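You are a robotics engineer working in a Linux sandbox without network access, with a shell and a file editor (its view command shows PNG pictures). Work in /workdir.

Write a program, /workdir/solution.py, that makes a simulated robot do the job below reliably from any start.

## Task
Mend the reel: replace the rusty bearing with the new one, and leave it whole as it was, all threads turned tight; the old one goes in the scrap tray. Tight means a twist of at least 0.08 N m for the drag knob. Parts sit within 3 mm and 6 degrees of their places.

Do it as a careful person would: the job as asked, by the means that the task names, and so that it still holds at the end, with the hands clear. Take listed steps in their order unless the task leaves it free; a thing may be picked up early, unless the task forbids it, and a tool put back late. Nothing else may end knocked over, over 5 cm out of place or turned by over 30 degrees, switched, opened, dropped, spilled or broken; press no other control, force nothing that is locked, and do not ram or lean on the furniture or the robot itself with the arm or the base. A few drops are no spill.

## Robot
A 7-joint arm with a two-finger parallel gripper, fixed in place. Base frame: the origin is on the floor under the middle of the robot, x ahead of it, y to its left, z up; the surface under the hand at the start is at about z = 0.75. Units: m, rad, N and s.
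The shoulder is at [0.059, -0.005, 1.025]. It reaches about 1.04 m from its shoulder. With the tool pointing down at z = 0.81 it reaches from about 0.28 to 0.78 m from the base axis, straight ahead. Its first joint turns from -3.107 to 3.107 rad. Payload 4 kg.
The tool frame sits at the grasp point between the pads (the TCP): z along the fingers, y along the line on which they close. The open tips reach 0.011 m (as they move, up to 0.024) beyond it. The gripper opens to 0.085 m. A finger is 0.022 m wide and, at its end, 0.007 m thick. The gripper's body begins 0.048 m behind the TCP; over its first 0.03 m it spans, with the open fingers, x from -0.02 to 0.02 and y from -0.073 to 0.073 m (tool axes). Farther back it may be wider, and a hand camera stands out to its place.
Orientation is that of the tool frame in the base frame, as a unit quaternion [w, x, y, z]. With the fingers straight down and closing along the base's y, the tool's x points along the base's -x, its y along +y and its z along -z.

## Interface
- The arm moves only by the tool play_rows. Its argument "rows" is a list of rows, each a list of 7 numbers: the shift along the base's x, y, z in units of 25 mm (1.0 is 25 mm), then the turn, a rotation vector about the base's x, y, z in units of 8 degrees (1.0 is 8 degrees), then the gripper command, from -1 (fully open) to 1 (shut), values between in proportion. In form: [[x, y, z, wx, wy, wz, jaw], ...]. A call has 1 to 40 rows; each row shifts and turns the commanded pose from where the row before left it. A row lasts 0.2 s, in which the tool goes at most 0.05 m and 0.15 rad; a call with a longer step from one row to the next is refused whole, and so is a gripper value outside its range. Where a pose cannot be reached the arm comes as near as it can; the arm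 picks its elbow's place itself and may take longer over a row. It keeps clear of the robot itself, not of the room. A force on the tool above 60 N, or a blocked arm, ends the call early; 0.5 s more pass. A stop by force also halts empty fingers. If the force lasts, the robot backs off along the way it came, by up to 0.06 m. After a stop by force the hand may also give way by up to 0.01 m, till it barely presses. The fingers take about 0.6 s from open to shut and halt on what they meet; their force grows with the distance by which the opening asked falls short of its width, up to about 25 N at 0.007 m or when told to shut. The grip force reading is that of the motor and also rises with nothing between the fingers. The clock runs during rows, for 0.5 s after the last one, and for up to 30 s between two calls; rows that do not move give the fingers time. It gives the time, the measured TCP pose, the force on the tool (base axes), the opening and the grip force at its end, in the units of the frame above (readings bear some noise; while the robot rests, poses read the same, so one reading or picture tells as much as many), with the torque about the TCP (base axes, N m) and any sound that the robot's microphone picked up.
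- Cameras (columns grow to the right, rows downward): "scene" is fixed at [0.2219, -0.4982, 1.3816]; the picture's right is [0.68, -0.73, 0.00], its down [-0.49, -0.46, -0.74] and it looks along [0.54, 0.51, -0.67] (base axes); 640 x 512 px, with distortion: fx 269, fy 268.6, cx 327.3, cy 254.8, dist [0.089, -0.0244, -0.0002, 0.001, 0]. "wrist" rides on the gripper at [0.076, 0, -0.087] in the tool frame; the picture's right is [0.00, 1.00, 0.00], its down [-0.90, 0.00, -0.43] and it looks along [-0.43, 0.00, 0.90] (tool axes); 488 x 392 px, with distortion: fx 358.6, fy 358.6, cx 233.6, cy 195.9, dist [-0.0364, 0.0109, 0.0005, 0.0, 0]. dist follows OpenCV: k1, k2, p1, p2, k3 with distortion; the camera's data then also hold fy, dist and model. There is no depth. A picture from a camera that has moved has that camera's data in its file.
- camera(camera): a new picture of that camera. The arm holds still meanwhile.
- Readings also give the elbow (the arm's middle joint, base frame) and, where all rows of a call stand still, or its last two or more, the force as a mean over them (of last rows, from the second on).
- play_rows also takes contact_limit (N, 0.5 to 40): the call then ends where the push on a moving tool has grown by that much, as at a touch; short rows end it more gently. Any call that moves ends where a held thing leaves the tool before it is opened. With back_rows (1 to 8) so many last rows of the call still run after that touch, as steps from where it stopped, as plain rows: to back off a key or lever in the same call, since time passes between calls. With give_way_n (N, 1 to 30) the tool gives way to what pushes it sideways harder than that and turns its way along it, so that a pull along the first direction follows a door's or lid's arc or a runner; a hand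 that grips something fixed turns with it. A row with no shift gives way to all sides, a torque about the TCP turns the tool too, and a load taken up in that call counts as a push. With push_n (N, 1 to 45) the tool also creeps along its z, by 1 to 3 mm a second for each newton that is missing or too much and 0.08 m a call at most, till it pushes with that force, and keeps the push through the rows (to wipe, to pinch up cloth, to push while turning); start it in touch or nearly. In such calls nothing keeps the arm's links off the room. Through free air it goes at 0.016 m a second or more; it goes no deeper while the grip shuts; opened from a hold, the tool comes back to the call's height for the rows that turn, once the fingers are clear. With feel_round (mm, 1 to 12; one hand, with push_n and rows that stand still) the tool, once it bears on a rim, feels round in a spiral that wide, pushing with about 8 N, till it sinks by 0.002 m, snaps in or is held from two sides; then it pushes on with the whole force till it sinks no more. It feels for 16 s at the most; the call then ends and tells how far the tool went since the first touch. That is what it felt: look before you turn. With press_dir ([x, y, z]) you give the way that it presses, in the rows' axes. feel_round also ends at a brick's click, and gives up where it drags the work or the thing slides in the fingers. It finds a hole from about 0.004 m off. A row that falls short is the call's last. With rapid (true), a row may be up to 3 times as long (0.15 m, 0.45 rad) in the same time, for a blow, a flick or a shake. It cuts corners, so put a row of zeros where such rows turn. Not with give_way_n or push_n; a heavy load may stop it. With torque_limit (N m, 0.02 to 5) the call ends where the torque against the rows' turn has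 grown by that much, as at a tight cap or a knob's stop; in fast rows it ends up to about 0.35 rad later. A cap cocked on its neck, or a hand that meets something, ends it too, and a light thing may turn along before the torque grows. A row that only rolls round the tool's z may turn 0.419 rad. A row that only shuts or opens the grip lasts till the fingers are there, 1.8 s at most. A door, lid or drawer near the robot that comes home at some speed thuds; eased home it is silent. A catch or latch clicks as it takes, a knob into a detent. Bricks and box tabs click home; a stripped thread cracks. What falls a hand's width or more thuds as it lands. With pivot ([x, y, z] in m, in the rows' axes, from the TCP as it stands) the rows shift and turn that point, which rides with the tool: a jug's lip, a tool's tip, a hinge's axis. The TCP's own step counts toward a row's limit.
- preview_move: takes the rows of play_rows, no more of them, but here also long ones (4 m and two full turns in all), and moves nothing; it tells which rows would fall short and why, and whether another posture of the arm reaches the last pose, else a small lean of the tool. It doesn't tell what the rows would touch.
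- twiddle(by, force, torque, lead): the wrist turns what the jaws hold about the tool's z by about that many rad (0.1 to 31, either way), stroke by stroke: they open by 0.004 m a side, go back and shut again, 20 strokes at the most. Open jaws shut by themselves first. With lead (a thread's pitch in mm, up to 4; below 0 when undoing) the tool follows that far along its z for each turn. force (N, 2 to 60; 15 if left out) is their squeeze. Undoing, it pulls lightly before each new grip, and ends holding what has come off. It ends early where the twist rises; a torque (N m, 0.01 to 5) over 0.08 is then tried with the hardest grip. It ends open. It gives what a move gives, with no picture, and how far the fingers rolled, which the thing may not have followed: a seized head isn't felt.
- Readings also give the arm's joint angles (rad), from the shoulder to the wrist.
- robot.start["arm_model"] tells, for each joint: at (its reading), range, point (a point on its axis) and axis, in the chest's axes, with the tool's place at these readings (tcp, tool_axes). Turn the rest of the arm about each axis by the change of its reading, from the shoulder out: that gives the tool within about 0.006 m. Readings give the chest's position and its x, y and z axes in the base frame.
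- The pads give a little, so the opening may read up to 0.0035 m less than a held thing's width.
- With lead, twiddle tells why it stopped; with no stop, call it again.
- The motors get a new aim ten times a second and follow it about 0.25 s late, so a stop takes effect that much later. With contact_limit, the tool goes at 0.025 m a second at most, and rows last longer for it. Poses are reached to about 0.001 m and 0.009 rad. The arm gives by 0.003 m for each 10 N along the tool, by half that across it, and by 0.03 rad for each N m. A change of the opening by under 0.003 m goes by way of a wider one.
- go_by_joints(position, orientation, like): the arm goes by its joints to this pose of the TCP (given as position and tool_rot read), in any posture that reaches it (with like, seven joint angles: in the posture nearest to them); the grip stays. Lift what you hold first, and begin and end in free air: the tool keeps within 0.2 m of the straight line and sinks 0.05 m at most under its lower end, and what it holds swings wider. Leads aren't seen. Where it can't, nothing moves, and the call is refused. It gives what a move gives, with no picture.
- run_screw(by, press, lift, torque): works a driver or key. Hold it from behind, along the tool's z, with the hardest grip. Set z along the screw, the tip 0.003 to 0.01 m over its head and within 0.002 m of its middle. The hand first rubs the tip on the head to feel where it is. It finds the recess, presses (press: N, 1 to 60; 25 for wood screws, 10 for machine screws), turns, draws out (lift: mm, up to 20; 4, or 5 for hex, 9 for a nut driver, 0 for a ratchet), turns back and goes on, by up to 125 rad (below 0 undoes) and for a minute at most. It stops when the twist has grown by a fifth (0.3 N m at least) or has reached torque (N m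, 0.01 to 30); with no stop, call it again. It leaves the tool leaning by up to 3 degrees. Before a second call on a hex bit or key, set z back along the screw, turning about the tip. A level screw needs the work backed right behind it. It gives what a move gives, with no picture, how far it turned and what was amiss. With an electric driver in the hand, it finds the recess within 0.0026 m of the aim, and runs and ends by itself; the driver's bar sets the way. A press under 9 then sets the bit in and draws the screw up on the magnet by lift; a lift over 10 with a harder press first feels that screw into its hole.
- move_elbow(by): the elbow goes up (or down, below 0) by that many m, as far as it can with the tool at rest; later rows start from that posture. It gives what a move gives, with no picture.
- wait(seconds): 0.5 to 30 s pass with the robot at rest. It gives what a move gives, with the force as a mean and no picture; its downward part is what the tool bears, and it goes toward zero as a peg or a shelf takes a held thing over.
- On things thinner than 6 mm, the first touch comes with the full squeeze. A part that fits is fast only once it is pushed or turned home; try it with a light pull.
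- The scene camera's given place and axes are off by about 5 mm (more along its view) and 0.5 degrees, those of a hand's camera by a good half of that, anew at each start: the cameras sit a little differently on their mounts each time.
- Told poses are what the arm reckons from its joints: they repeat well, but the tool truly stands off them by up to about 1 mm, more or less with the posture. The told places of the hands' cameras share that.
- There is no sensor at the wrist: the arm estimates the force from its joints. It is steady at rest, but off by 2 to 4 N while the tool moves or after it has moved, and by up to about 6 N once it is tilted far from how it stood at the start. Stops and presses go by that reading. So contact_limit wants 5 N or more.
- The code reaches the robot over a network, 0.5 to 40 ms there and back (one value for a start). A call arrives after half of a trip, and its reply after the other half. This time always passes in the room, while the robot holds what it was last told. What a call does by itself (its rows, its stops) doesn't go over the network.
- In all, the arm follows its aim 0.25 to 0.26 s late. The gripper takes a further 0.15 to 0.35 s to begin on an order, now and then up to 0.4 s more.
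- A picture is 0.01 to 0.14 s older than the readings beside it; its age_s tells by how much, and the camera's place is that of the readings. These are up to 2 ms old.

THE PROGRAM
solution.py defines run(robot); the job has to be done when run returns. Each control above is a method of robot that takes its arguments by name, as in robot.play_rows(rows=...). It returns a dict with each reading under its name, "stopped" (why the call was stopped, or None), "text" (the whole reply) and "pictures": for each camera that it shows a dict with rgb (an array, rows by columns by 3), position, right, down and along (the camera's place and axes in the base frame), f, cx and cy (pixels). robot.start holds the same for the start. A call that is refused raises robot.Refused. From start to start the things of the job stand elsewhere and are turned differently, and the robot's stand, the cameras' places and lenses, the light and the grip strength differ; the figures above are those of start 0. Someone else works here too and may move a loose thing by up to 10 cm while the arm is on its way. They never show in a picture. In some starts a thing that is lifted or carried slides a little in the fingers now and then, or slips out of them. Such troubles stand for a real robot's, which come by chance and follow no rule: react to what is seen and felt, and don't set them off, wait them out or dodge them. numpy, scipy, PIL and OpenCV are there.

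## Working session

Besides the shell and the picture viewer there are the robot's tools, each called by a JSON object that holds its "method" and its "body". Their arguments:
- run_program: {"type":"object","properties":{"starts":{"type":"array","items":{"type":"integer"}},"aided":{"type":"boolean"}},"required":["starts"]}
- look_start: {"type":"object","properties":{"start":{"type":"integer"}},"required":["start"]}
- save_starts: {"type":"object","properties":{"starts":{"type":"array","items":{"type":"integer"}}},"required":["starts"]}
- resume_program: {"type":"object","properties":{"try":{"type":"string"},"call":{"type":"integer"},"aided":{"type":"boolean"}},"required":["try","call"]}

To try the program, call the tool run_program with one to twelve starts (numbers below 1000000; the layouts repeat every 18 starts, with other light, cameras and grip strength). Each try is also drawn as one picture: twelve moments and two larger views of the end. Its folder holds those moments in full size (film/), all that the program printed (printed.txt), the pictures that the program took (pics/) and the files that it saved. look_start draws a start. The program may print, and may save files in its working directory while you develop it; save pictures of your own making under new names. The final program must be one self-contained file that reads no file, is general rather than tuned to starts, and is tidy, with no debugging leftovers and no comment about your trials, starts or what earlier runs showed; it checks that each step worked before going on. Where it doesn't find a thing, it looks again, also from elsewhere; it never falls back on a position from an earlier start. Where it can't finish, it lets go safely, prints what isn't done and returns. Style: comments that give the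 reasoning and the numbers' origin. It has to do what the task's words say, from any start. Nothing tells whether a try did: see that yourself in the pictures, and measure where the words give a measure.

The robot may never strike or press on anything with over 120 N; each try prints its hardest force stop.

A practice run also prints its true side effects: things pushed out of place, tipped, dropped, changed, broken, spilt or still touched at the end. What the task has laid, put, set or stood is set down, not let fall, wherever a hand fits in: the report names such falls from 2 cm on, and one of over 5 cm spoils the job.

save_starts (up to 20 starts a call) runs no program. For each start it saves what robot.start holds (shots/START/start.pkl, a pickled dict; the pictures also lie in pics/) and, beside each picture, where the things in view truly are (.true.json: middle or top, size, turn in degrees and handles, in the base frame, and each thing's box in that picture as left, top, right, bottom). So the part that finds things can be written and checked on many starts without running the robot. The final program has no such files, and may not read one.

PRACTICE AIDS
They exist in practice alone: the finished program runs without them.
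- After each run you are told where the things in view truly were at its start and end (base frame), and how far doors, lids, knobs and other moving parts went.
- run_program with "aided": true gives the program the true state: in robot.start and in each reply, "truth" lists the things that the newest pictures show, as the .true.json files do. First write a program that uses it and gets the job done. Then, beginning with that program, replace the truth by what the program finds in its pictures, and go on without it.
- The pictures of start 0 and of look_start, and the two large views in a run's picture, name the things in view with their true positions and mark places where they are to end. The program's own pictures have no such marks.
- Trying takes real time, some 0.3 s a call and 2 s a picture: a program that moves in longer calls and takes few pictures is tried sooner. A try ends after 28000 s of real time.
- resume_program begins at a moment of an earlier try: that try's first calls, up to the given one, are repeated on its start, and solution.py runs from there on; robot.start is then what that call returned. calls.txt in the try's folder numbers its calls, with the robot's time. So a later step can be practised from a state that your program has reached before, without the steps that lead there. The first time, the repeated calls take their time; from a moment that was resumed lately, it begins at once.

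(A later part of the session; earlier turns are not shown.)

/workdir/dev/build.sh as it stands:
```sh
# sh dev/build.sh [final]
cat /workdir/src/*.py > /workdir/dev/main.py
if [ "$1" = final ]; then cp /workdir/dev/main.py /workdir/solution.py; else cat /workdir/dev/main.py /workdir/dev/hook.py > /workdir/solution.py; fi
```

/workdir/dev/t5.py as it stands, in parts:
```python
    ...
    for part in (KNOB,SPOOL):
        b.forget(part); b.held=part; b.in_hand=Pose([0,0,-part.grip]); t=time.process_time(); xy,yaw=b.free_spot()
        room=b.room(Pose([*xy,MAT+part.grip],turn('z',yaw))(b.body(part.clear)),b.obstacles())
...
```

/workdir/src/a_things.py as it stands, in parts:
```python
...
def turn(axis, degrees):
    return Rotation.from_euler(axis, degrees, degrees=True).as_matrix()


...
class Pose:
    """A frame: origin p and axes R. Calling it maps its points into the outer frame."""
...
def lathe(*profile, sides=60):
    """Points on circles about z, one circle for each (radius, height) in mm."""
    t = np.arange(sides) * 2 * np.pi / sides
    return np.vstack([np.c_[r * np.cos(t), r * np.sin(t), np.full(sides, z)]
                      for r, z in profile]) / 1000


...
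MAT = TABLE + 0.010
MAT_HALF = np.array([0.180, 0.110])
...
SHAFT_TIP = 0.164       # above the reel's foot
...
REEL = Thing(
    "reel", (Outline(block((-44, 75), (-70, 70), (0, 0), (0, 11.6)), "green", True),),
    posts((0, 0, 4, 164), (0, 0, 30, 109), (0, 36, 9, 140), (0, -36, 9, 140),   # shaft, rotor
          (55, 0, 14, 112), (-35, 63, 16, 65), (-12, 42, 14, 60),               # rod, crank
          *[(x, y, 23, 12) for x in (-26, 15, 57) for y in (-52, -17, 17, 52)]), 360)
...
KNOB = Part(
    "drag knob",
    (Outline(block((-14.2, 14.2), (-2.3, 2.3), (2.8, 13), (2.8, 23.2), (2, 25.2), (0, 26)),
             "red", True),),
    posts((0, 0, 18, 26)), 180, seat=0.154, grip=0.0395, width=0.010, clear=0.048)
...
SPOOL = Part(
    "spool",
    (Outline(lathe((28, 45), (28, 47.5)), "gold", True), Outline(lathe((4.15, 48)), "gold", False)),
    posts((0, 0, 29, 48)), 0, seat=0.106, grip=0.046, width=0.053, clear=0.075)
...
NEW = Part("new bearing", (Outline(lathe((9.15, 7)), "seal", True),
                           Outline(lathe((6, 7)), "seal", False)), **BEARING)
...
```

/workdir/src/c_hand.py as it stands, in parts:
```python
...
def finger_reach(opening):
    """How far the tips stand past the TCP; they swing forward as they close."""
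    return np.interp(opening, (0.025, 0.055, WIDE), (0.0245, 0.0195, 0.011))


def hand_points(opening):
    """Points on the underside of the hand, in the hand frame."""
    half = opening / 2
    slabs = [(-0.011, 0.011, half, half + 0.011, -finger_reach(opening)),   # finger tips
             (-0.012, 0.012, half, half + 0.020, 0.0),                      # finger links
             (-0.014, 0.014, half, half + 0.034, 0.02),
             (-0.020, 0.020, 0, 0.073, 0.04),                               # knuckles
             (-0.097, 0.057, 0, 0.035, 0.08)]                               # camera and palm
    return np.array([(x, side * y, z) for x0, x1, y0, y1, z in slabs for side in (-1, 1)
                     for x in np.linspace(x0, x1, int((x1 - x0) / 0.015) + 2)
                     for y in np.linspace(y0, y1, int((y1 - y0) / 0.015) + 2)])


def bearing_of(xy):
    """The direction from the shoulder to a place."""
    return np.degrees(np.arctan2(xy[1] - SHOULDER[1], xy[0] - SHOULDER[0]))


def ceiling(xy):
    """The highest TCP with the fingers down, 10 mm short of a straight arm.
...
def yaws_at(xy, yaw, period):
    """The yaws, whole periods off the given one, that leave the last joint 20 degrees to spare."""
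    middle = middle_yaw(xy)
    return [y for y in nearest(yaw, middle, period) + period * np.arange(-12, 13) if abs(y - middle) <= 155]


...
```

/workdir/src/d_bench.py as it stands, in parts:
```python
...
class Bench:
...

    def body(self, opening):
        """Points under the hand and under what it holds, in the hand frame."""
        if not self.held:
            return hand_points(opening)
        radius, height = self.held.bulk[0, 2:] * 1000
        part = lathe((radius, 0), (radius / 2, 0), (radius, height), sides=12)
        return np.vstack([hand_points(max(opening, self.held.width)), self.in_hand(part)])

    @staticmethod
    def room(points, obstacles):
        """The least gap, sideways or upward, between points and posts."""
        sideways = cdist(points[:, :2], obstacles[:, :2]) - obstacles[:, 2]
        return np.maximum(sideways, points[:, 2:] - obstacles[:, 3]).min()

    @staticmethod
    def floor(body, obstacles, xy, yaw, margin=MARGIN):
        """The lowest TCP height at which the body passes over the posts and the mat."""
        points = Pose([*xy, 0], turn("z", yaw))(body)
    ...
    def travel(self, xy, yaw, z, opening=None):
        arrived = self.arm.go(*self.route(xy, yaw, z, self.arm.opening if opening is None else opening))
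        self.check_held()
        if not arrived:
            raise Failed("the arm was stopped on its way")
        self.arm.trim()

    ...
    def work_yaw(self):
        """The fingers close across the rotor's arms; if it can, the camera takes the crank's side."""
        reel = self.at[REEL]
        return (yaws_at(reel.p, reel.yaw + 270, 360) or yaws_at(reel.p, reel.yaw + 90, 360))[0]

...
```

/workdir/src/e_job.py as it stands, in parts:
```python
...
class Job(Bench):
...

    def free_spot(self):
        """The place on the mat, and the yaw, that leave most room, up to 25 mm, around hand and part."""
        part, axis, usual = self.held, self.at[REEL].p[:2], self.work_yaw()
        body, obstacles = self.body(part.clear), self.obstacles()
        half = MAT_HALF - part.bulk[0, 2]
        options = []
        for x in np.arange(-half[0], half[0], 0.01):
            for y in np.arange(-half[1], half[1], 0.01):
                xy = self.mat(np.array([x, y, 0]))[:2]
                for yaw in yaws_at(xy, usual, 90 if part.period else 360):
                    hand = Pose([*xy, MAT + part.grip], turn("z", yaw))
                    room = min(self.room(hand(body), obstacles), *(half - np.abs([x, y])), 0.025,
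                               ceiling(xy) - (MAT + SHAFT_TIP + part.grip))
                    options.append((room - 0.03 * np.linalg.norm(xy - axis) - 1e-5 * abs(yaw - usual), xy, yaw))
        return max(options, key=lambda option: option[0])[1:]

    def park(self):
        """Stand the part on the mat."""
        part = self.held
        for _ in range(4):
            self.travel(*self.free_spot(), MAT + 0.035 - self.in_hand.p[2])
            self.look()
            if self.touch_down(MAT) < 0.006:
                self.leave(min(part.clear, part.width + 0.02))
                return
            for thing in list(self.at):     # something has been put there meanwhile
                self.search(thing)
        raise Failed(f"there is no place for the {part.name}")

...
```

View /workdir/dev/m1.png

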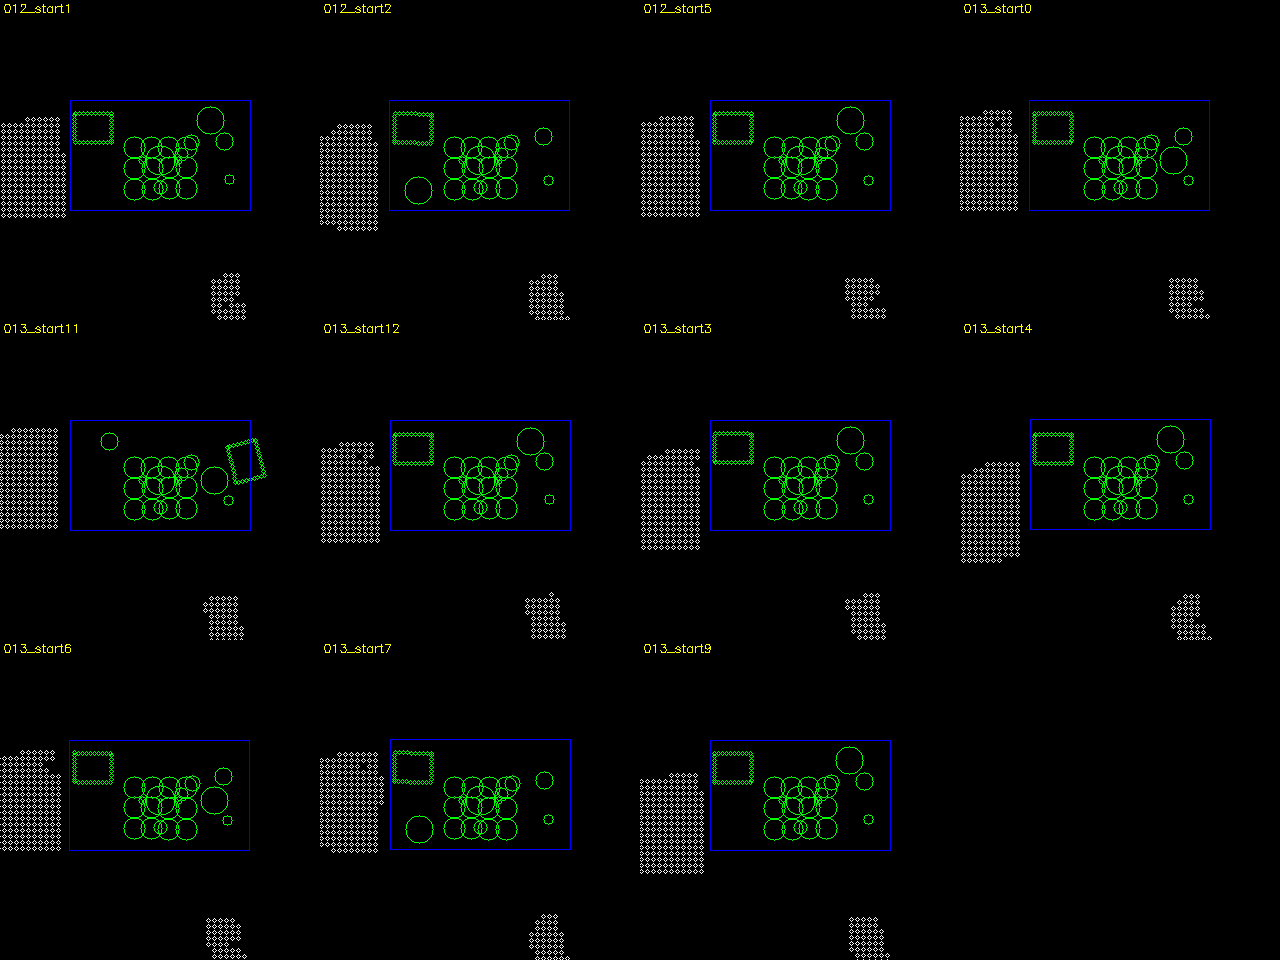

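```bash
cd /workdir && python3 - <<'EOF'
def sub(path, old, new, count=1):
    s=open(path).read()
    assert s.count(old)>=1, (path, old)
    open(path,'w').write(s.replace(old,new,count))
def between(path,a,b,new):
    s=open(path).read(); i=s.index(a); j=s.index(b,i); open(path,'w').write(s[:i]+new+s[j:])
C='src/c_hand.py'; D='src/d_bench.py'; E='src/e_job.py'
between(C,'def hand_points','def bearing_of','''def hand_points(opening, part=None, in_hand=None):
    """Points on the underside of the hand and of a part that it holds, in the hand frame."""
    half = max(opening, part.width if part else 0) / 2
    slabs = [(-0.011, 0.011, half, half + 0.011, -finger_reach(2 * half)),  # finger tips
             (-0.012, 0.012, half, half + 0.020, 0.0),                      # finger links
             (-0.014, 0.014, half, half + 0.034, 0.02),
             (-0.020, 0.020, 0, 0.073, 0.04),                               # knuckles
             (-0.097, 0.057, 0, 0.035, 0.08)]                               # camera and palm
    points = np.array([(x, side * y, z) for x0, x1, y0, y1, z in slabs for side in (-1, 1)
                       for x in np.linspace(x0, x1, int((x1 - x0) / 0.015) + 2)
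                       for y in np.linspace(y0, y1, int((y1 - y0) / 0.015) + 2)])
    if not part:
        return points
    radius, height = part.bulk[0, 2:] * 1000
    return np.vstack([points, in_hand(lathe((radius, 0), (radius / 2, 0), (radius, height), sides=12))])


''')
between(D,'    def body(self, opening):','    @staticmethod\n    def room','''    def body(self, opening):
        return hand_points(opening, self.held, self.in_hand)

''')
between(E,'    def free_spot(self):','    def park(self):','''    def free_spot(self, part):
        """The place on the mat, and the yaw, that leave most room, up to 20 mm, around hand and part."""
        axis, usual = self.at[REEL].p[:2], self.work_yaw()
        body, obstacles = hand_points(part.clear, part, Pose([0, 0, -part.grip])), self.obstacles()
        if part is KNOB and SPOOL in self.on_shaft:     # the spool needs more room, so it chooses first
            obstacles = np.vstack([obstacles, [*self.free_spot(SPOOL)[0], SPOOL.clear / 2, MAT + 0.048]])
        half = MAT_HALF - part.bulk[0, 2]
        options = []
        for x in np.linspace(-half[0], half[0], 33):
            for y in np.linspace(-half[1], half[1], 19):
                xy = self.mat(np.array([x, y, 0]))[:2]
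                for yaw in yaws_at(xy, usual, 90 if part.period else 360):
                    hand = Pose([*xy, MAT + part.grip], turn("z", yaw))
                    room = min(self.room(hand(body), obstacles), *(half - np.abs([x, y])) * 1.5, 0.02,
                               ceiling(xy) - (MAT + SHAFT_TIP + part.grip))
                    options.append((room - 0.03 * np.linalg.norm(xy - axis) - 1e-5 * abs(yaw - usual), xy, yaw))
        return max(options, key=lambda option: option[0])[1:]

''')
sub(E,'self.travel(*self.free_spot(), ','self.travel(*self.free_spot(part), ')
sub('dev/t5.py','b.free_spot()','b.free_spot(part)')
EOF
sh dev/build.sh; python3 dev/t5.py | cut -c1-140
```

```text
012_start1 | -91.8 101.3 yaw 180 room 21 1.7s | -19.0 141.6 yaw 270 room 18 0.4s grip yaws [195, 270, 180] tray -0:-0/-3/2 90:1/-0/2 180:-0/
012_start2 |  61.6 -133.6 yaw 270 room 15 1.9s | -19.0 130.1 yaw 270 room 20 0.4s grip yaws [210, 270, 270] tray -0:4/10/12 90:-2/-1/-2 180:
012_start5 | -91.8 101.3 yaw 180 room 21 1.6s | -19.0 141.6 yaw 270 room 19 0.3s grip yaws [195, 270, 180] tray -0:-2/5/6 90:1/-0/2 180:-2/5
013_start0 | -91.8  99.2 yaw 180 room 20 1.2s | -19.0 139.6 yaw 270 room 19 0.3s grip yaws [195, 270, 180] tray -0:2/-0/5 90:1/-0/1 180:2/-0
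013_start11 | -91.8  91.1 yaw 180 room 12 1.3s | -73.0 -103.8 yaw 270 room 17 0.3s grip yaws [300, 270, 180] tray 104:34/34/34 194:16/16/18 
013_start12 | -91.8  91.1 yaw 181 room 13 1.9s | -19.0 132.1 yaw 271 room 17 0.4s grip yaws [211, 271, 181] tray -0:-1/6/13 90:-0/-1/1 180:-
013_start3 | -91.8  91.1 yaw 181 room 13 1.6s | -19.0 132.1 yaw 271 room 18 0.4s grip yaws [211, 271, 181] tray -0:0/-3/2 90:2/-0/2 180:0/-3
013_start4 | -93.8  60.8 yaw 1 room 15 1.5s | -30.0 132.1 yaw 271 room 25 0.3s grip yaws [211, 271, 1] tray 0:8/8/9 90:1/-0/2 180:8/8/9 270:
013_start6 |  71.8 109.4 yaw 270 room 12 1.7s | -28.0 130.1 yaw 270 room 23 0.4s grip yaws [165, 270, 270] tray -1:-3/2/-2 89:-0/0/-0 179:-3
013_start7 |  69.8 -131.6 yaw 270 room 18 1.4s | -30.0 132.1 yaw 270 room 24 0.3s grip yaws [210, 270, 270] tray -1:-1/-1/-1 89:-2/-2/-2 179
013_start9 | -91.8 101.2 yaw 180 room 21 1.4s | -19.0 141.6 yaw 270 room 18 0.3s grip yaws [195, 270, 180] tray -0:4/2/7 90:-1/-1/-1 180:4/2
```

```bash
cd /workdir && python3 - <<'EOF'
def sub(path, old, new, count=1):
    s=open(path).read()
    assert s.count(old)>=1, (path, old)
    open(path,'w').write(s.replace(old,new,count))
E='src/e_job.py'
sub(E,'''        if part is KNOB and SPOOL in self.on_shaft:''','''        if NEW in self.at:      # the fingers will want to get at it
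            obstacles = np.vstack([obstacles, [*self.at[NEW].p[:2], NEW.clear / 2 + 0.005, MAT + 0.048]])
        if part is KNOB and SPOOL in self.on_shaft:''')
EOF
sh dev/build.sh; python3 dev/t5.py | cut -c1-120
```

```text
012_start1 | -91.8 -60.7 yaw 270 room 8 2.2s | -73.0 113.3 yaw 270 room 18 0.5s grip yaws [270, 270, 270] tray -0:-0/-3/
012_start2 |  61.6 -133.6 yaw 270 room 15 2.1s | -64.0 120.7 yaw 270 room 20 0.5s grip yaws [270, 270, 270] tray -0:4/10
012_start5 | -91.8 -60.7 yaw 270 room 8 2.1s | -73.0 113.3 yaw 270 room 18 0.5s grip yaws [270, 270, 270] tray -0:-2/5/6
013_start0 | -91.8 -62.8 yaw 270 room 8 1.9s | -64.0 120.7 yaw 270 room 20 0.4s grip yaws [270, 270, 270] tray -0:2/-0/5
013_start11 | -91.8  91.1 yaw 180 room 12 2.0s | -73.0 -103.8 yaw 270 room 17 0.5s grip yaws [300, 270, 180] tray 104:34
013_start12 | -91.8 -60.7 yaw 271 room 9 2.0s | -73.0 113.3 yaw 271 room 18 0.3s grip yaws [271, 271, 271] tray -0:-1/6/
013_start3 | -91.8 -60.7 yaw 271 room 9 1.4s | -73.0 113.3 yaw 271 room 18 0.3s grip yaws [271, 271, 271] tray -0:0/-3/2
013_start4 | -93.8 -60.7 yaw 271 room 10 1.3s | -75.0 113.3 yaw 271 room 20 0.3s grip yaws [271, 271, 271] tray 0:8/8/9 
013_start6 | -91.8 -52.6 yaw 270 room 8 1.4s | -64.0 120.7 yaw 270 room 20 0.3s grip yaws [270, 270, 270] tray -1:-3/2/-
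013_start7 |  69.8 -131.6 yaw 270 room 18 1.5s | -75.0 113.2 yaw 270 room 20 0.3s grip yaws [270, 270, 270] tray -1:-1/-
013_start9 | -91.8 -60.8 yaw 270 room 8 1.5s | -73.0 113.2 yaw 270 room 18 0.3s grip yaws [270, 270, 270] tray -0:4/2/7 
```

{"method": "run_program", "body": {"starts": [0], "aided": true}}

```text
start 0: the program ran to its end; ended at 668 s after 326 calls; force stops 0; side effects: reel spool on the floor; picture: runs/014_start0/film.png
truly, at the start (base frame, m): new bearing middle [0.66, -0.135, 0.771], turned -90.0 degrees; reel spool middle [0.625, -0.27, 0.89], turned -90.0 degrees; drag knob middle [0.625, -0.27, 0.927], turned -90.0 degrees; scrap tray top [0.56, -0.405, 0.764], turned -90.0 degrees
truly, at the end (base frame, m): new bearing middle [0.624, -0.27, 0.879], turned -90.0 degrees; drag knob middle [0.533, -0.332, 0.773], turned 90.0 degrees; rusty bearing middle [0.559, -0.404, 0.767], turned -90.0 degrees; scrap tray top [0.559, -0.405, 0.764], turned -90.0 degrees; fishing reel middle [0.638, -0.266, 0.842], turned -90.0 degrees; reel work board middle [0.615, -0.27, 0.761], turned -90.0 degrees; scrap tray middle [0.559, -0.405, 0.768], turned -90.0 degrees; scale hook middle [0.781, -0.283, 0.757], turned to -0.1 degrees (shut -100.0, open 100.0)
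truly, parts that move: scale hook turns from -100 (shut) to 100 (open) degrees: -0.1 at the start, -0.1 to -0.1 on the way, -0.1 at the end; battery lid turns from 0 (shut) to 120 (open) degrees: -0 at the start, -0 to -0 on the way, -0 at the end; scale power button slides from 0 (shut) to 2 (open) mm: -0 at the start, -0 to -0 on the way, -0 at the end; scale zero button slides from 0 (shut) to 2 (open) mm: -0 at the start, -0 to -0 on the way, -0 at the end; scale unit button slides from 0 (shut) to 2 (open) mm: -0 at the start, -0 to -0 on the way, -0 at the end; scale ring turns from -100 (shut) to 100 (open) degrees: 15.1 at the start, 15.1 to 15.1 on the way, 15.1 at the end; load stem slides from -1 (shut) to 6 (open) mm: -0 at the start, -0 to -0 on the way, -0 at the end; battery lid catch turns from 0 (shut) to 30 (open) degrees: -0 at the start, -0 to -0 on the way, -0 at the end
141 291.8 feel spool -1.1 0.5 -56.6 true ('0.4 0.1 -57.9', 0)
143 300.4 feel spool -1.5 -0.6 -60.1 true ('-0.2 -0.4 -61.2', 0)
249 520.9 RAISED Failed the reel cannot be located well enough move:spool/refit/approach:reel
Stopped, because the reel cannot be located well enough. Not done: put the spool back; screw the drag knob tight.
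324 657.6 EVENT withdraw/park/search:reel/travel 534.6 -227.7 1051.1 ['heard: thud, thud, thud', 'stopped in row 7: the held thing left the tool; the commanded pose is now the measured one']
324 657.6 RAISED Slipped  withdraw/park/search:reel/travel
326 667.9 end, cpu 23
```

```bash
cd /workdir && grep -v "take_wing\|wind play\|close_on\|comes_free" runs/014_start0/trace.txt | cut -c1-190 | head -190
```

```text
  1   0.0 picture 0 survey
  2  15.3    survey go_by_joints 0  p 538.4 -225.4 1099.8 yaw 5.4 q7 -137 F 0.5 0.1 -0.8 Tz 0.04 o 0.0851 
  3  15.3 picture 1 survey
  3  15.3 find reel at 627.6 -273.4 760.0 yaw 1.4 true ([0.639, -0.267, 0.842], -90.0, 0) cpu 0.2
  4  17.7    travel play_rows 7  p 627.8 -273.2 985.4 yaw 19.6 q7 -124 F -0.5 -0.6 -1.5 Tz -0.03 o 0.0851 
  5  18.6    calibrate play_rows 2  p 627.7 -273.1 985.6 yaw 19.6 q7 -124 F -0.4 -0.4 -1.4 Tz -0.08 o 0.0851 
  6  18.6 picture 2 survey/calibrate
  7  20.6    calibrate play_rows 5  p 627.7 -273.0 985.2 yaw 110.0 q7 -57 F -0.3 0.1 -0.5 Tz 0.04 o 0.0851 
  8  20.6 picture 3 survey/calibrate
  9  23.0    calibrate play_rows 5  p 627.6 -273.2 985.1 yaw 199.9 q7 28 F -0.6 0.3 -0.5 Tz -0.11 o 0.0851 
 10  23.0 picture 4 survey/calibrate
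 11  25.4    calibrate play_rows 5  p 627.6 -272.8 984.8 yaw 290.0 q7 114 F -0.8 -2.2 0.1 Tz -0.03 o 0.0851 
 12  25.4 picture 5 survey/calibrate
 12  25.4 calibrated 624.5 -269.7 760.0 0.04224401348041406 1.8 -0.8 -4.6 2.8 3.7 1.1
 12  25.4 find tray at 560.4 -405.1 760.0 yaw 89.7 err 0.4 -0.1 0.0 true ([0.56, -0.405, 0.768], -90.0, 0) cpu 0.2
 12  25.4 find new bearing at 664.0 -133.6 760.0 yaw -0.3 err 4.0 1.4 -7.5 true ([0.66, -0.135, 0.771], -90.0, 0) cpu 0.7
 13  30.8    travel play_rows 18  p 624.2 -270.4 1013.8 yaw 180.0 q7 10 F 0.5 -0.2 0.4 Tz 0.03 o 0.048 
 14  30.8 picture 6 move:drag/fetch:drag/reach_for:drag/approach:drag
 14  30.8 find reel at 624.6 -269.8 760.0 yaw 0.3 true ([0.639, -0.267, 0.842], -90.0, 0) cpu 0.0
 14  30.8 find drag knob at 624.6 -269.8 914.0 yaw 89.9 on shaft err -0.4 0.2 -0.0 true ([0.625, -0.27, 0.927], -90.0, 0) cpu 0.5
 15  34.9    travel play_rows 15  p 624.5 -270.2 1013.9 yaw 270.0 q7 96 F 0.8 0.0 -0.3 Tz -0.03 o 0.0484 
 16  34.9 picture 7 move:drag/fetch:drag/reach_for:drag/approach:drag
 16  34.9 find reel at 624.4 -269.5 760.0 yaw 0.1 true ([0.639, -0.267, 0.842], -90.0, 0) cpu 0.1
 16  34.9 find drag knob at 624.4 -269.5 914.0 yaw 89.9 on shaft err -0.6 0.5 -0.0 true ([0.625, -0.27, 0.927], -90.0, 0) cpu 0.1
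 17  36.4    travel play_rows 4  p 624.5 -270.2 1013.8 yaw 269.8 q7 96 F 0.2 0.0 -0.1 Tz -0.12 o 0.048 
 18  40.2    reach_for:drag play_rows 16 {'contact_limit': 6} p 624.2 -269.5 953.7 yaw 269.8 q7 92 F -0.2 -1.0 0.6 Tz 0.01 o 0.048 
 84 185.6    fetch:drag play_rows 2 {'contact_limit': 10} p 624.3 -270.1 971.7 yaw 270.0 q7 97 F -0.2 0.1 -1.5 Tz -0.14 o 0.0099 
 85 189.3    travel play_rows 9  p 533.0 -332.8 874.4 yaw 270.0 q7 98 F -0.5 -1.0 0.2 Tz -0.08 o 0.0099 
 86 189.3 picture 8 move:drag/park
 86 189.3 feel drag knob 0.2 -0.5 -40.2 true ('-0.8 0.0 -38.4', 0)
 87 194.4    touch_down play_rows 20 {'contact_limit': 6} p 532.6 -332.8 798.1 yaw 270.4 q7 95 F -0.7 -0.9 -0.4 Tz -0.06 o 0.0099 stopped in row 20: the force on the tool changed by as much 
 88 194.4 picture 9 move:drag/park/touch_down
 88 194.4 feel drag knob -0.2 -0.4 -38.8 true ('-0.7 0.4 -38.1', 0)
 88 194.4 touch_down -0.0006563296446590039
 89 196.7    let_go:drag play_rows 6  p 532.4 -332.9 858.6 yaw 270.4 q7 98 F -1.2 1.4 -0.8 Tz -0.12 o 0.0299 
 90 196.7 picture 10 move:drag/park/let_go:drag
 90 196.7 find drag knob at 532.1 -331.9 760.0 yaw -89.6 err -0.9 0.0 -0.0 true ([0.533, -0.332, 0.773], 90.0, 0) cpu 0.0
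 91 199.1    travel play_rows 9  p 624.2 -269.5 971.8 yaw 270.4 q7 98 F 0.9 0.1 0.0 Tz 0.0 o 0.0752 
 92 199.1 picture 11 move:spool/fetch:spool/reach_for:spool/approach:spool
 92 199.1 find reel at 624.1 -269.7 760.0 yaw -0.0 true ([0.638, -0.266, 0.842], -90.0, 0) cpu 0.1
 92 199.1 find spool at 624.1 -269.7 866.0 yaw 0.3 on shaft err 0.1 0.3 0.0 true ([0.624, -0.27, 0.89], -90.0, 0) cpu 0.1
 93 200.7    travel play_rows 4  p 624.2 -269.7 971.9 yaw 269.9 q7 98 F 0.6 1.3 0.5 Tz 0.06 o 0.0752 
 94 204.4    reach_for:spool play_rows 16 {'contact_limit': 6} p 623.8 -270.4 911.8 yaw 269.9 q7 95 F 1.4 0.7 0.4 Tz -0.07 o 0.0752 
 96 210.2    fetch:spool play_rows 15 {'contact_limit': 10} p 624.1 -270.0 978.3 yaw 269.9 q7 98 F -0.8 0.2 -2.2 Tz 0.01 o 0.0528 
 97 213.3    travel play_rows 11  p 560.9 -149.3 840.8 yaw 269.9 q7 74 F -0.3 0.8 -1.8 Tz 0.01 o 0.0528 
 98 213.3 picture 12 move:spool/park
 98 213.3 feel spool -1.2 -0.4 -45.9 true ('-0.3 0.1 -46.8', 0)
 99 216.5    touch_down play_rows 12 {'contact_limit': 6} p 560.6 -148.7 806.5 yaw 269.8 q7 72 F -1.9 0.3 -0.4 Tz 0.03 o 0.0528 stopped in row 12: the force on the tool changed by as much as
100 216.5 picture 13 move:spool/park/touch_down
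100 216.5 feel spool -1.4 -0.4 -45.4 true ('-0.6 0.4 -46.5', 0)
100 216.5 touch_down 0.001057252897623484
101 218.7    let_go:spool play_rows 6  p 560.4 -149.4 866.2 yaw 269.8 q7 75 F -0.2 -0.3 -0.9 Tz -0.15 o 0.0733 
102 218.7 picture 14 move:spool/park/let_go:spool
102 218.7 find spool at 560.8 -148.4 760.0 yaw -87.4 err -0.2 0.5 -0.0 true ([0.561, -0.149, 0.784], -90.0, 0) cpu 0.0
103 221.4    travel play_rows 10  p 623.6 -269.8 955.7 yaw 270.0 q7 97 F 0.2 0.4 -1.9 Tz -0.01 o 0.0405 
104 221.4 picture 15 move:old/fetch:old/reach_for:old/approach:old
104 221.4 find reel at 623.9 -269.6 760.0 yaw -0.1 true ([0.638, -0.266, 0.842], -90.0, 0) cpu 0.0
104 221.4 find old bearing at 623.9 -269.6 876.0 yaw 1.2 on shaft err -0.1 0.4 0.5 true ([0.624, -0.27, 0.879], -90.0, 0) cpu 0.1
105 222.8    travel play_rows 4  p 623.6 -269.7 956.0 yaw 270.0 q7 97 F -0.2 0.6 -1.9 Tz -0.03 o 0.0405 
106 226.6    reach_for:old play_rows 16 {'contact_limit': 6} p 623.6 -270.3 896.1 yaw 270.0 q7 95 F 0.8 0.3 0.3 Tz 0.0 o 0.0405 
108 231.1    fetch:old play_rows 13 {'contact_limit': 10} p 623.8 -270.0 953.3 yaw 270.0 q7 97 F 0.8 1.1 -2.0 Tz -0.03 o 0.0209 
109 233.7    travel play_rows 10  p 560.6 -405.8 899.6 yaw 269.8 q7 110 F 0.0 -0.7 -0.7 Tz -0.04 o 0.0209 
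110 233.7 picture 16 move:old/scrap/approach:tray
110 233.7 feel old bearing -0.5 -0.5 -21.0 true ('0.2 -0.5 -21.1', 2)
110 233.7 find tray at 558.7 -403.4 760.0 yaw 90.0 err -0.3 1.6 0.0 true ([0.559, -0.405, 0.768], -90.0, 0) cpu 0.0
111 235.1    travel play_rows 4  p 558.4 -403.4 898.4 yaw 269.8 q7 109 F 0.6 0.5 -0.7 Tz -0.06 o 0.0209 
112 241.4    touch_down play_rows 28 {'contact_limit': 6} p 558.8 -404.0 788.1 yaw 269.8 q7 106 F 0.5 0.0 0.8 Tz -0.02 o 0.0209 stopped in row 28: the force on the tool changed by as much as
113 241.4 picture 17 move:old/scrap/touch_down
113 241.4 feel old bearing -0.4 -0.5 -20.7 true ('-0.0 0.1 -20.6', 1)
113 241.4 touch_down 0.003382221485368153
114 243.8    let_go:old play_rows 6  p 558.0 -403.5 848.5 yaw 270.3 q7 108 F 0.0 -0.1 0.6 Tz 0.0 o 0.0249 
115 243.8 picture 18 move:old/scrap/let_go:old
115 243.8 find old bearing at 558.0 -403.5 764.0 yaw -91.1 err -1.0 0.5 0.5 true ([0.559, -0.404, 0.767], -90.0, 0) cpu 0.0
116 248.1    travel play_rows 18  p 664.2 -134.3 840.8 yaw 270.1 q7 79 F 0.8 1.4 -0.5 Tz -0.14 o 0.04 
117 248.1 picture 19 move:new/fetch:new/reach_for:new/approach:new
117 248.1 find new bearing at 659.2 -134.9 768.0 yaw 0.0 err -0.8 0.1 0.5 true ([0.66, -0.135, 0.771], -90.0, 0) cpu 0.0
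118 249.5    travel play_rows 4  p 659.5 -135.3 848.8 yaw 270.1 q7 79 F -0.1 0.1 -1.7 Tz 0.04 o 0.04 
119 253.3    reach_for:new play_rows 16 {'contact_limit': 6} p 659.3 -135.7 788.3 yaw 270.1 q7 78 F 0.0 0.5 0.5 Tz -0.04 o 0.04 
120 253.3 picture 20 move:new/fetch:new/reach_for:new
120 253.3 find new bearing at 658.9 -134.9 768.0 yaw -0.9 err -1.1 0.1 0.5 true ([0.66, -0.135, 0.771], -90.0, 0) cpu 0.0
122 256.2    fetch:new play_rows 5 {'contact_limit': 10} p 659.2 -135.1 804.8 yaw 269.7 q7 77 F -1.4 -0.4 -1.9 Tz -0.21 o 0.0209 
123 259.2    travel play_rows 12  p 623.6 -270.2 962.2 yaw 269.7 q7 98 F 0.0 1.4 -0.9 Tz 0.07 o 0.0209 
124 259.2 picture 21 move:new/refit/approach:reel
124 259.2 feel new bearing -0.6 -0.1 -19.0 true ('-0.2 0.4 -19.7', 0)
124 259.2 find reel at 623.8 -269.7 760.0 yaw -0.1 true ([0.638, -0.266, 0.842], -90.0, 0) cpu 0.0
125 260.7    travel play_rows 4  p 623.7 -270.1 962.5 yaw 269.7 q7 98 F -0.7 0.5 -0.2 Tz 0.03 o 0.0209 
126 265.2    touch_down play_rows 19 {'contact_limit': 6} p 624.0 -270.4 896.0 yaw 270.2 q7 95 F 0.0 0.6 1.0 Tz -0.02 o 0.0209 stopped in row 19: the force on the tool changed by as much as 
127 265.2 picture 22 move:new/refit/touch_down
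127 265.2 feel new bearing -0.7 -0.4 -19.5 true ('-0.4 0.0 -20.5', 0)
127 265.2 touch_down 0.0005045851039535698
128 267.4    let_go:new play_rows 6  p 624.0 -269.9 955.9 yaw 270.2 q7 98 F 0.2 0.6 -1.2 Tz -0.08 o 0.04 
129 267.4 picture 23 move:new/refit/let_go:new
129 267.4 find reel at 623.7 -269.8 760.0 yaw 0.0 true ([0.638, -0.266, 0.842], -90.0, 0) cpu 0.1
129 267.4 find new bearing at 623.7 -269.8 876.0 yaw 0.2 on shaft err -0.3 0.2 0.5 true ([0.624, -0.27, 0.879], -90.0, 0) cpu 0.6
130 270.4    travel play_rows 9  p 561.3 -147.9 865.9 yaw 270.2 q7 77 F 0.8 0.6 -1.4 Tz -0.01 o 0.0748 
131 270.4 picture 24 move:spool/fetch:spool/reach_for:spool/approach:spool
131 270.4 find spool at 560.5 -148.6 760.0 yaw -81.2 err -0.5 0.3 -0.0 true ([0.561, -0.149, 0.784], -90.0, 0) cpu 0.0
132 271.9    travel play_rows 4  p 560.4 -149.2 865.8 yaw 270.2 q7 77 F 0.8 -0.4 -1.5 Tz -0.06 o 0.0748 
133 275.6    reach_for:spool play_rows 16 {'contact_limit': 6} p 560.5 -148.8 805.8 yaw 270.2 q7 74 F -0.1 0.4 -0.1 Tz 0.1 o 0.0748 
134 275.6 picture 25 move:spool/fetch:spool/reach_for:spool
134 275.6 find spool at 560.7 -148.4 760.0 yaw -85.0 err -0.3 0.5 -0.0 true ([0.561, -0.149, 0.784], -90.0, 0) cpu 0.0
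136 279.1    fetch:spool play_rows 5 {'contact_limit': 10} p 560.9 -148.9 822.2 yaw 270.2 q7 75 F 0.7 0.0 -2.8 Tz -0.11 o 0.0528 
137 282.1    travel play_rows 12  p 623.1 -270.0 983.9 yaw 270.2 q7 99 F 1.2 -0.4 -1.8 Tz -0.03 o 0.0528 
138 282.1 picture 26 move:spool/refit/approach:reel
138 282.1 feel spool -1.1 -0.3 -45.7 true ('-0.0 -0.1 -46.9', 0)
138 282.1 find reel not found true ([0.638, -0.266, 0.842], -90.0, 0) cpu 0.1
139 291.0    travel play_rows 40  p 533.5 -227.0 1100.4 yaw 5.2 q7 -153 F 0.0 0.8 -2.1 Tz -0.02 o 0.0532 
140 291.8    travel play_rows 1  p 533.5 -227.2 1099.9 yaw 5.3 q7 -152 F -0.1 0.6 -1.6 Tz 0.04 o 0.0532 
141 291.8 picture 27 move:spool/refit/approach:reel/search:reel
141 291.8 feel spool -1.1 0.5 -56.6 true ('0.4 0.1 -57.9', 0)
141 291.8 find reel not found true ([0.638, -0.266, 0.842], -90.0, 0) cpu 0.1
142 300.4    travel play_rows 39  p 706.5 -212.2 984.2 yaw 269.7 q7 104 F -1.1 -0.2 -0.6 Tz -0.06 o 0.0532 
143 300.4 picture 28 move:spool/refit/approach:reel/search:reel
143 300.4 feel spool -1.5 -0.6 -60.1 true ('-0.2 -0.4 -61.2', 0)
143 300.4 find reel not found true ([0.638, -0.266, 0.842], -90.0, 0) cpu 0.1
144 302.9    travel play_rows 8  p 615.6 -170.2 1049.8 yaw 270.2 q7 88 F 0.1 0.3 -2.8 Tz -0.03 o 0.0532 
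145 302.9 picture 29 move:spool/refit/approach:reel/search:reel
145 302.9 feel spool -1.7 -0.5 -60.3 true ('-0.2 -0.5 -61.8', 0)
145 302.9 find reel not found true ([0.638, -0.266, 0.842], -90.0, 0) cpu 0.2
146 305.1    travel play_rows 7  p 533.6 -227.0 1049.5 yaw 270.0 q7 93 F 0.1 0.2 -1.2 Tz -0.03 o 0.0532 
147 305.1 picture 30 move:spool/refit/approach:reel/search:reel
147 305.1 feel spool -1.6 -0.5 -60.2 true ('0.0 0.5 -61.5', 0)
147 305.1 find reel at 624.2 -270.1 760.0 yaw 0.0 true ([0.638, -0.266, 0.842], -90.0, 0) cpu 0.0
148 307.2    travel play_rows 7  p 625.1 -272.2 998.1 yaw 270.2 q7 99 F -0.2 -0.1 -1.7 Tz -0.04 o 0.0532 
149 307.2 picture 31 move:spool/refit/approach:reel
149 307.2 feel spool -1.6 -0.5 -60.2 true ('-0.3 -0.0 -61.1', 0)
149 307.2 find reel not found true ([0.638, -0.266, 0.842], -90.0, 0) cpu 0.1
150 316.1    travel play_rows 40  p 535.2 -228.5 1100.4 yaw 4.7 q7 -153 F 0.5 -0.2 -2.1 Tz -0.04 o 0.0532 
151 316.8    travel play_rows 1  p 535.4 -228.6 1100.4 yaw 4.9 q7 -153 F 0.5 -0.3 -2.1 Tz -0.05 o 0.0532 
152 316.8 picture 32 move:spool/refit/approach:reel/search:reel
152 316.8 feel spool -1.5 0.2 -60.2 true ('0.5 0.5 -61.4', 0)
152 316.8 find reel not found true ([0.638, -0.266, 0.842], -90.0, 0) cpu 0.1
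153 325.6    travel play_rows 39  p 707.6 -214.2 985.3 yaw 270.0 q7 105 F 0.0 0.6 -1.6 Tz 0.09 o 0.0532 
154 325.6 picture 33 move:spool/refit/approach:reel/search:reel
154 325.6 feel spool -1.5 -0.3 -60.0 true ('-0.0 0.3 -61.3', 0)
154 325.6 find reel not found true ([0.638, -0.266, 0.842], -90.0, 0) cpu 0.1
155 328.1    travel play_rows 8  p 616.8 -171.2 1050.2 yaw 269.8 q7 88 F 0.5 -0.7 -1.9 Tz 0.05 o 0.0532 
156 328.1 picture 34 move:spool/refit/approach:reel/search:reel
156 328.1 feel spool -1.6 -0.1 -60.4 true ('-0.1 0.1 -61.2', 0)
156 328.1 find reel not found true ([0.638, -0.266, 0.842], -90.0, 0) cpu 0.3
157 330.5    travel play_rows 7  p 534.4 -228.0 1050.3 yaw 269.8 q7 92 F 0.7 0.5 -2.2 Tz 0.01 o 0.0532 
158 330.5 picture 35 move:spool/refit/approach:reel/search:reel
158 330.5 feel spool 0.1 -0.2 -58.3 true ('3.1 -0.4 -61.3', 0)
158 330.5 find reel at 624.6 -270.0 760.0 yaw 0.1 true ([0.638, -0.266, 0.842], -90.0, 0) cpu 0.0
159 332.5    travel play_rows 7  p 625.5 -270.2 996.8 yaw 269.8 q7 99 F -0.1 0.4 -2.7 Tz -0.06 o 0.0532 
160 332.5 picture 36 move:spool/refit/approach:reel
160 332.5 feel spool 2.0 -0.3 -58.2 true ('4.9 0.5 -61.8', 1)
160 332.5 find reel at 624.2 -269.7 760.0 yaw 0.1 true ([0.638, -0.266, 0.842], -90.0, 0) cpu 0.1
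161 334.1    travel play_rows 4  p 625.3 -268.2 996.6 yaw 269.8 q7 98 F -0.8 0.9 -1.9 Tz 0.0 o 0.0532 
162 336.6    touch_down play_rows 20 {'contact_limit': 6} p 624.8 -268.3 968.4 yaw 269.8 q7 96 F -0.6 0.2 -0.7 Tz 0.11 o 0.0532 stopped in row 10: the force on the tool changed by as much as
163 336.6 picture 37 move:spool/refit/touch_down
163 336.6 feel spool 3.0 -0.4 -59.5 true ('4.6 0.1 -61.4', 1)
163 336.6 touch_down 0.0429182771001988
164 337.9    touch_down play_rows 14 {'contact_limit': 6} p 624.7 -268.3 968.4 yaw 269.8 q7 96 F -0.2 -0.4 0.5 Tz 0.01 o 0.0532 stopped in row 4: the force on the tool changed by as much as 
165 337.9 picture 38 move:spool/refit/touch_down
165 337.9 feel spool 3.5 -0.4 -60.2 true ('4.6 0.2 -61.4', 1)
165 337.9 touch_down 0.04225077936896082
166 339.4    travel play_rows 4  p 624.8 -266.8 998.2 yaw 269.8 q7 98 F 0.2 0.0 -2.6 Tz -0.04 o 0.0532 
167 339.4 picture 39 move:spool/refit/approach:reel
167 339.4 feel spool 3.8 -0.3 -60.7 true ('5.1 0.1 -61.2', 1)
167 339.4 find reel not found true ([0.638, -0.266, 0.842], -90.0, 0) cpu 0.1
168 348.2    travel play_rows 40  p 534.7 -227.6 1099.7 yaw 4.9 q7 -154 F 1.4 1.2 -1.4 Tz 0.0 o 0.0532 
169 349.0    travel play_rows 1  p 534.9 -227.6 1099.6 yaw 4.9 q7 -154 F 0.8 1.4 -0.8 Tz -0.03 o 0.0532 
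170 349.0 picture 40 move:spool/refit/approach:reel/search:reel
170 349.0 feel spool 3.8 -0.3 -60.7 true ('10.3 0.9 -62.6', 7)
170 349.0 find reel not found true ([0.638, -0.266, 0.842], -90.0, 0) cpu 0.1
171 357.6    travel play_rows 39  p 707.9 -213.4 983.8 yaw 270.4 q7 105 F 0.5 0.6 -0.9 Tz -0.05 o 0.0532 
172 357.6 picture 41 move:spool/refit/approach:reel/search:reel
172 357.6 feel spool 3.8 -0.3 -60.7 true ('9.6 0.0 -62.8', 9)
172 357.6 find reel not found true ([0.638, -0.266, 0.842], -90.0, 0) cpu 0.1
173 360.0    travel play_rows 8  p 615.8 -171.0 1050.1 yaw 270.2 q7 88 F -0.3 0.1 -1.7 Tz 0.0 o 0.0532 
174 360.0 picture 42 move:spool/refit/approach:reel/search:reel
174 360.0 feel spool 3.8 -0.3 -60.7 true ('9.0 0.2 -62.1', 9)
174 360.0 find reel not found true ([0.638, -0.266, 0.842], -90.0, 0) cpu 0.1
175 362.2    travel play_rows 7  p 534.9 -227.3 1049.8 yaw 270.2 q7 91 F -0.5 0.1 -2.8 Tz -0.07 o 0.0532 
176 362.2 picture 43 move:spool/refit/approach:reel/search:reel
176 362.2 feel spool 3.8 -0.3 -60.7 true ('8.7 0.1 -61.8', 9)
176 362.2 find reel at 624.5 -269.9 760.0 yaw -0.0 true ([0.638, -0.266, 0.842], -90.0, 0) cpu 0.0
177 364.3    travel play_rows 7  p 625.6 -267.5 998.5 yaw 269.8 q7 98 F 0.2 -0.1 -2.3 Tz -0.03 o 0.0532 
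178 364.3 picture 44 move:spool/refit/approach:reel
178 364.3 feel spool 3.8 -0.3 -60.7 true ('9.3 0.4 -62.5', 9)
178 364.3 find reel at 624.0 -269.8 760.0 yaw -0.1 true ([0.638, -0.266, 0.842], -90.0, 0) cpu 0.1
179 365.8    travel play_rows 4  p 624.7 -266.4 999.0 yaw 269.8 q7 97 F 1.0 0.4 -1.8 Tz -0.08 o 0.0532 
180 368.4    touch_down play_rows 20 {'contact_limit': 6} p 624.6 -267.5 967.9 yaw 269.8 q7 95 F -0.3 0.4 -1.4 Tz -0.01 o 0.0532 stopped in row 10: the force on the tool changed by as much a
181 368.4 picture 45 move:spool/refit/touch_down
181 368.4 feel spool 3.8 -0.3 -60.7 true ('8.4 0.4 -61.9', 12)
181 368.4 touch_down 0.04124462701659015
182 369.8    touch_down play_rows 13 {'contact_limit': 6} p 624.7 -267.1 967.8 yaw 269.7 q7 95 F -0.2 1.0 -0.4 Tz -0.08 o 0.0532 stopped in row 4: the force on the tool changed by as much as
183 369.8 picture 46 move:spool/refit/touch_down
183 369.8 feel spool 3.8 -0.3 -60.7 true ('7.6 0.2 -61.9', 13)
```

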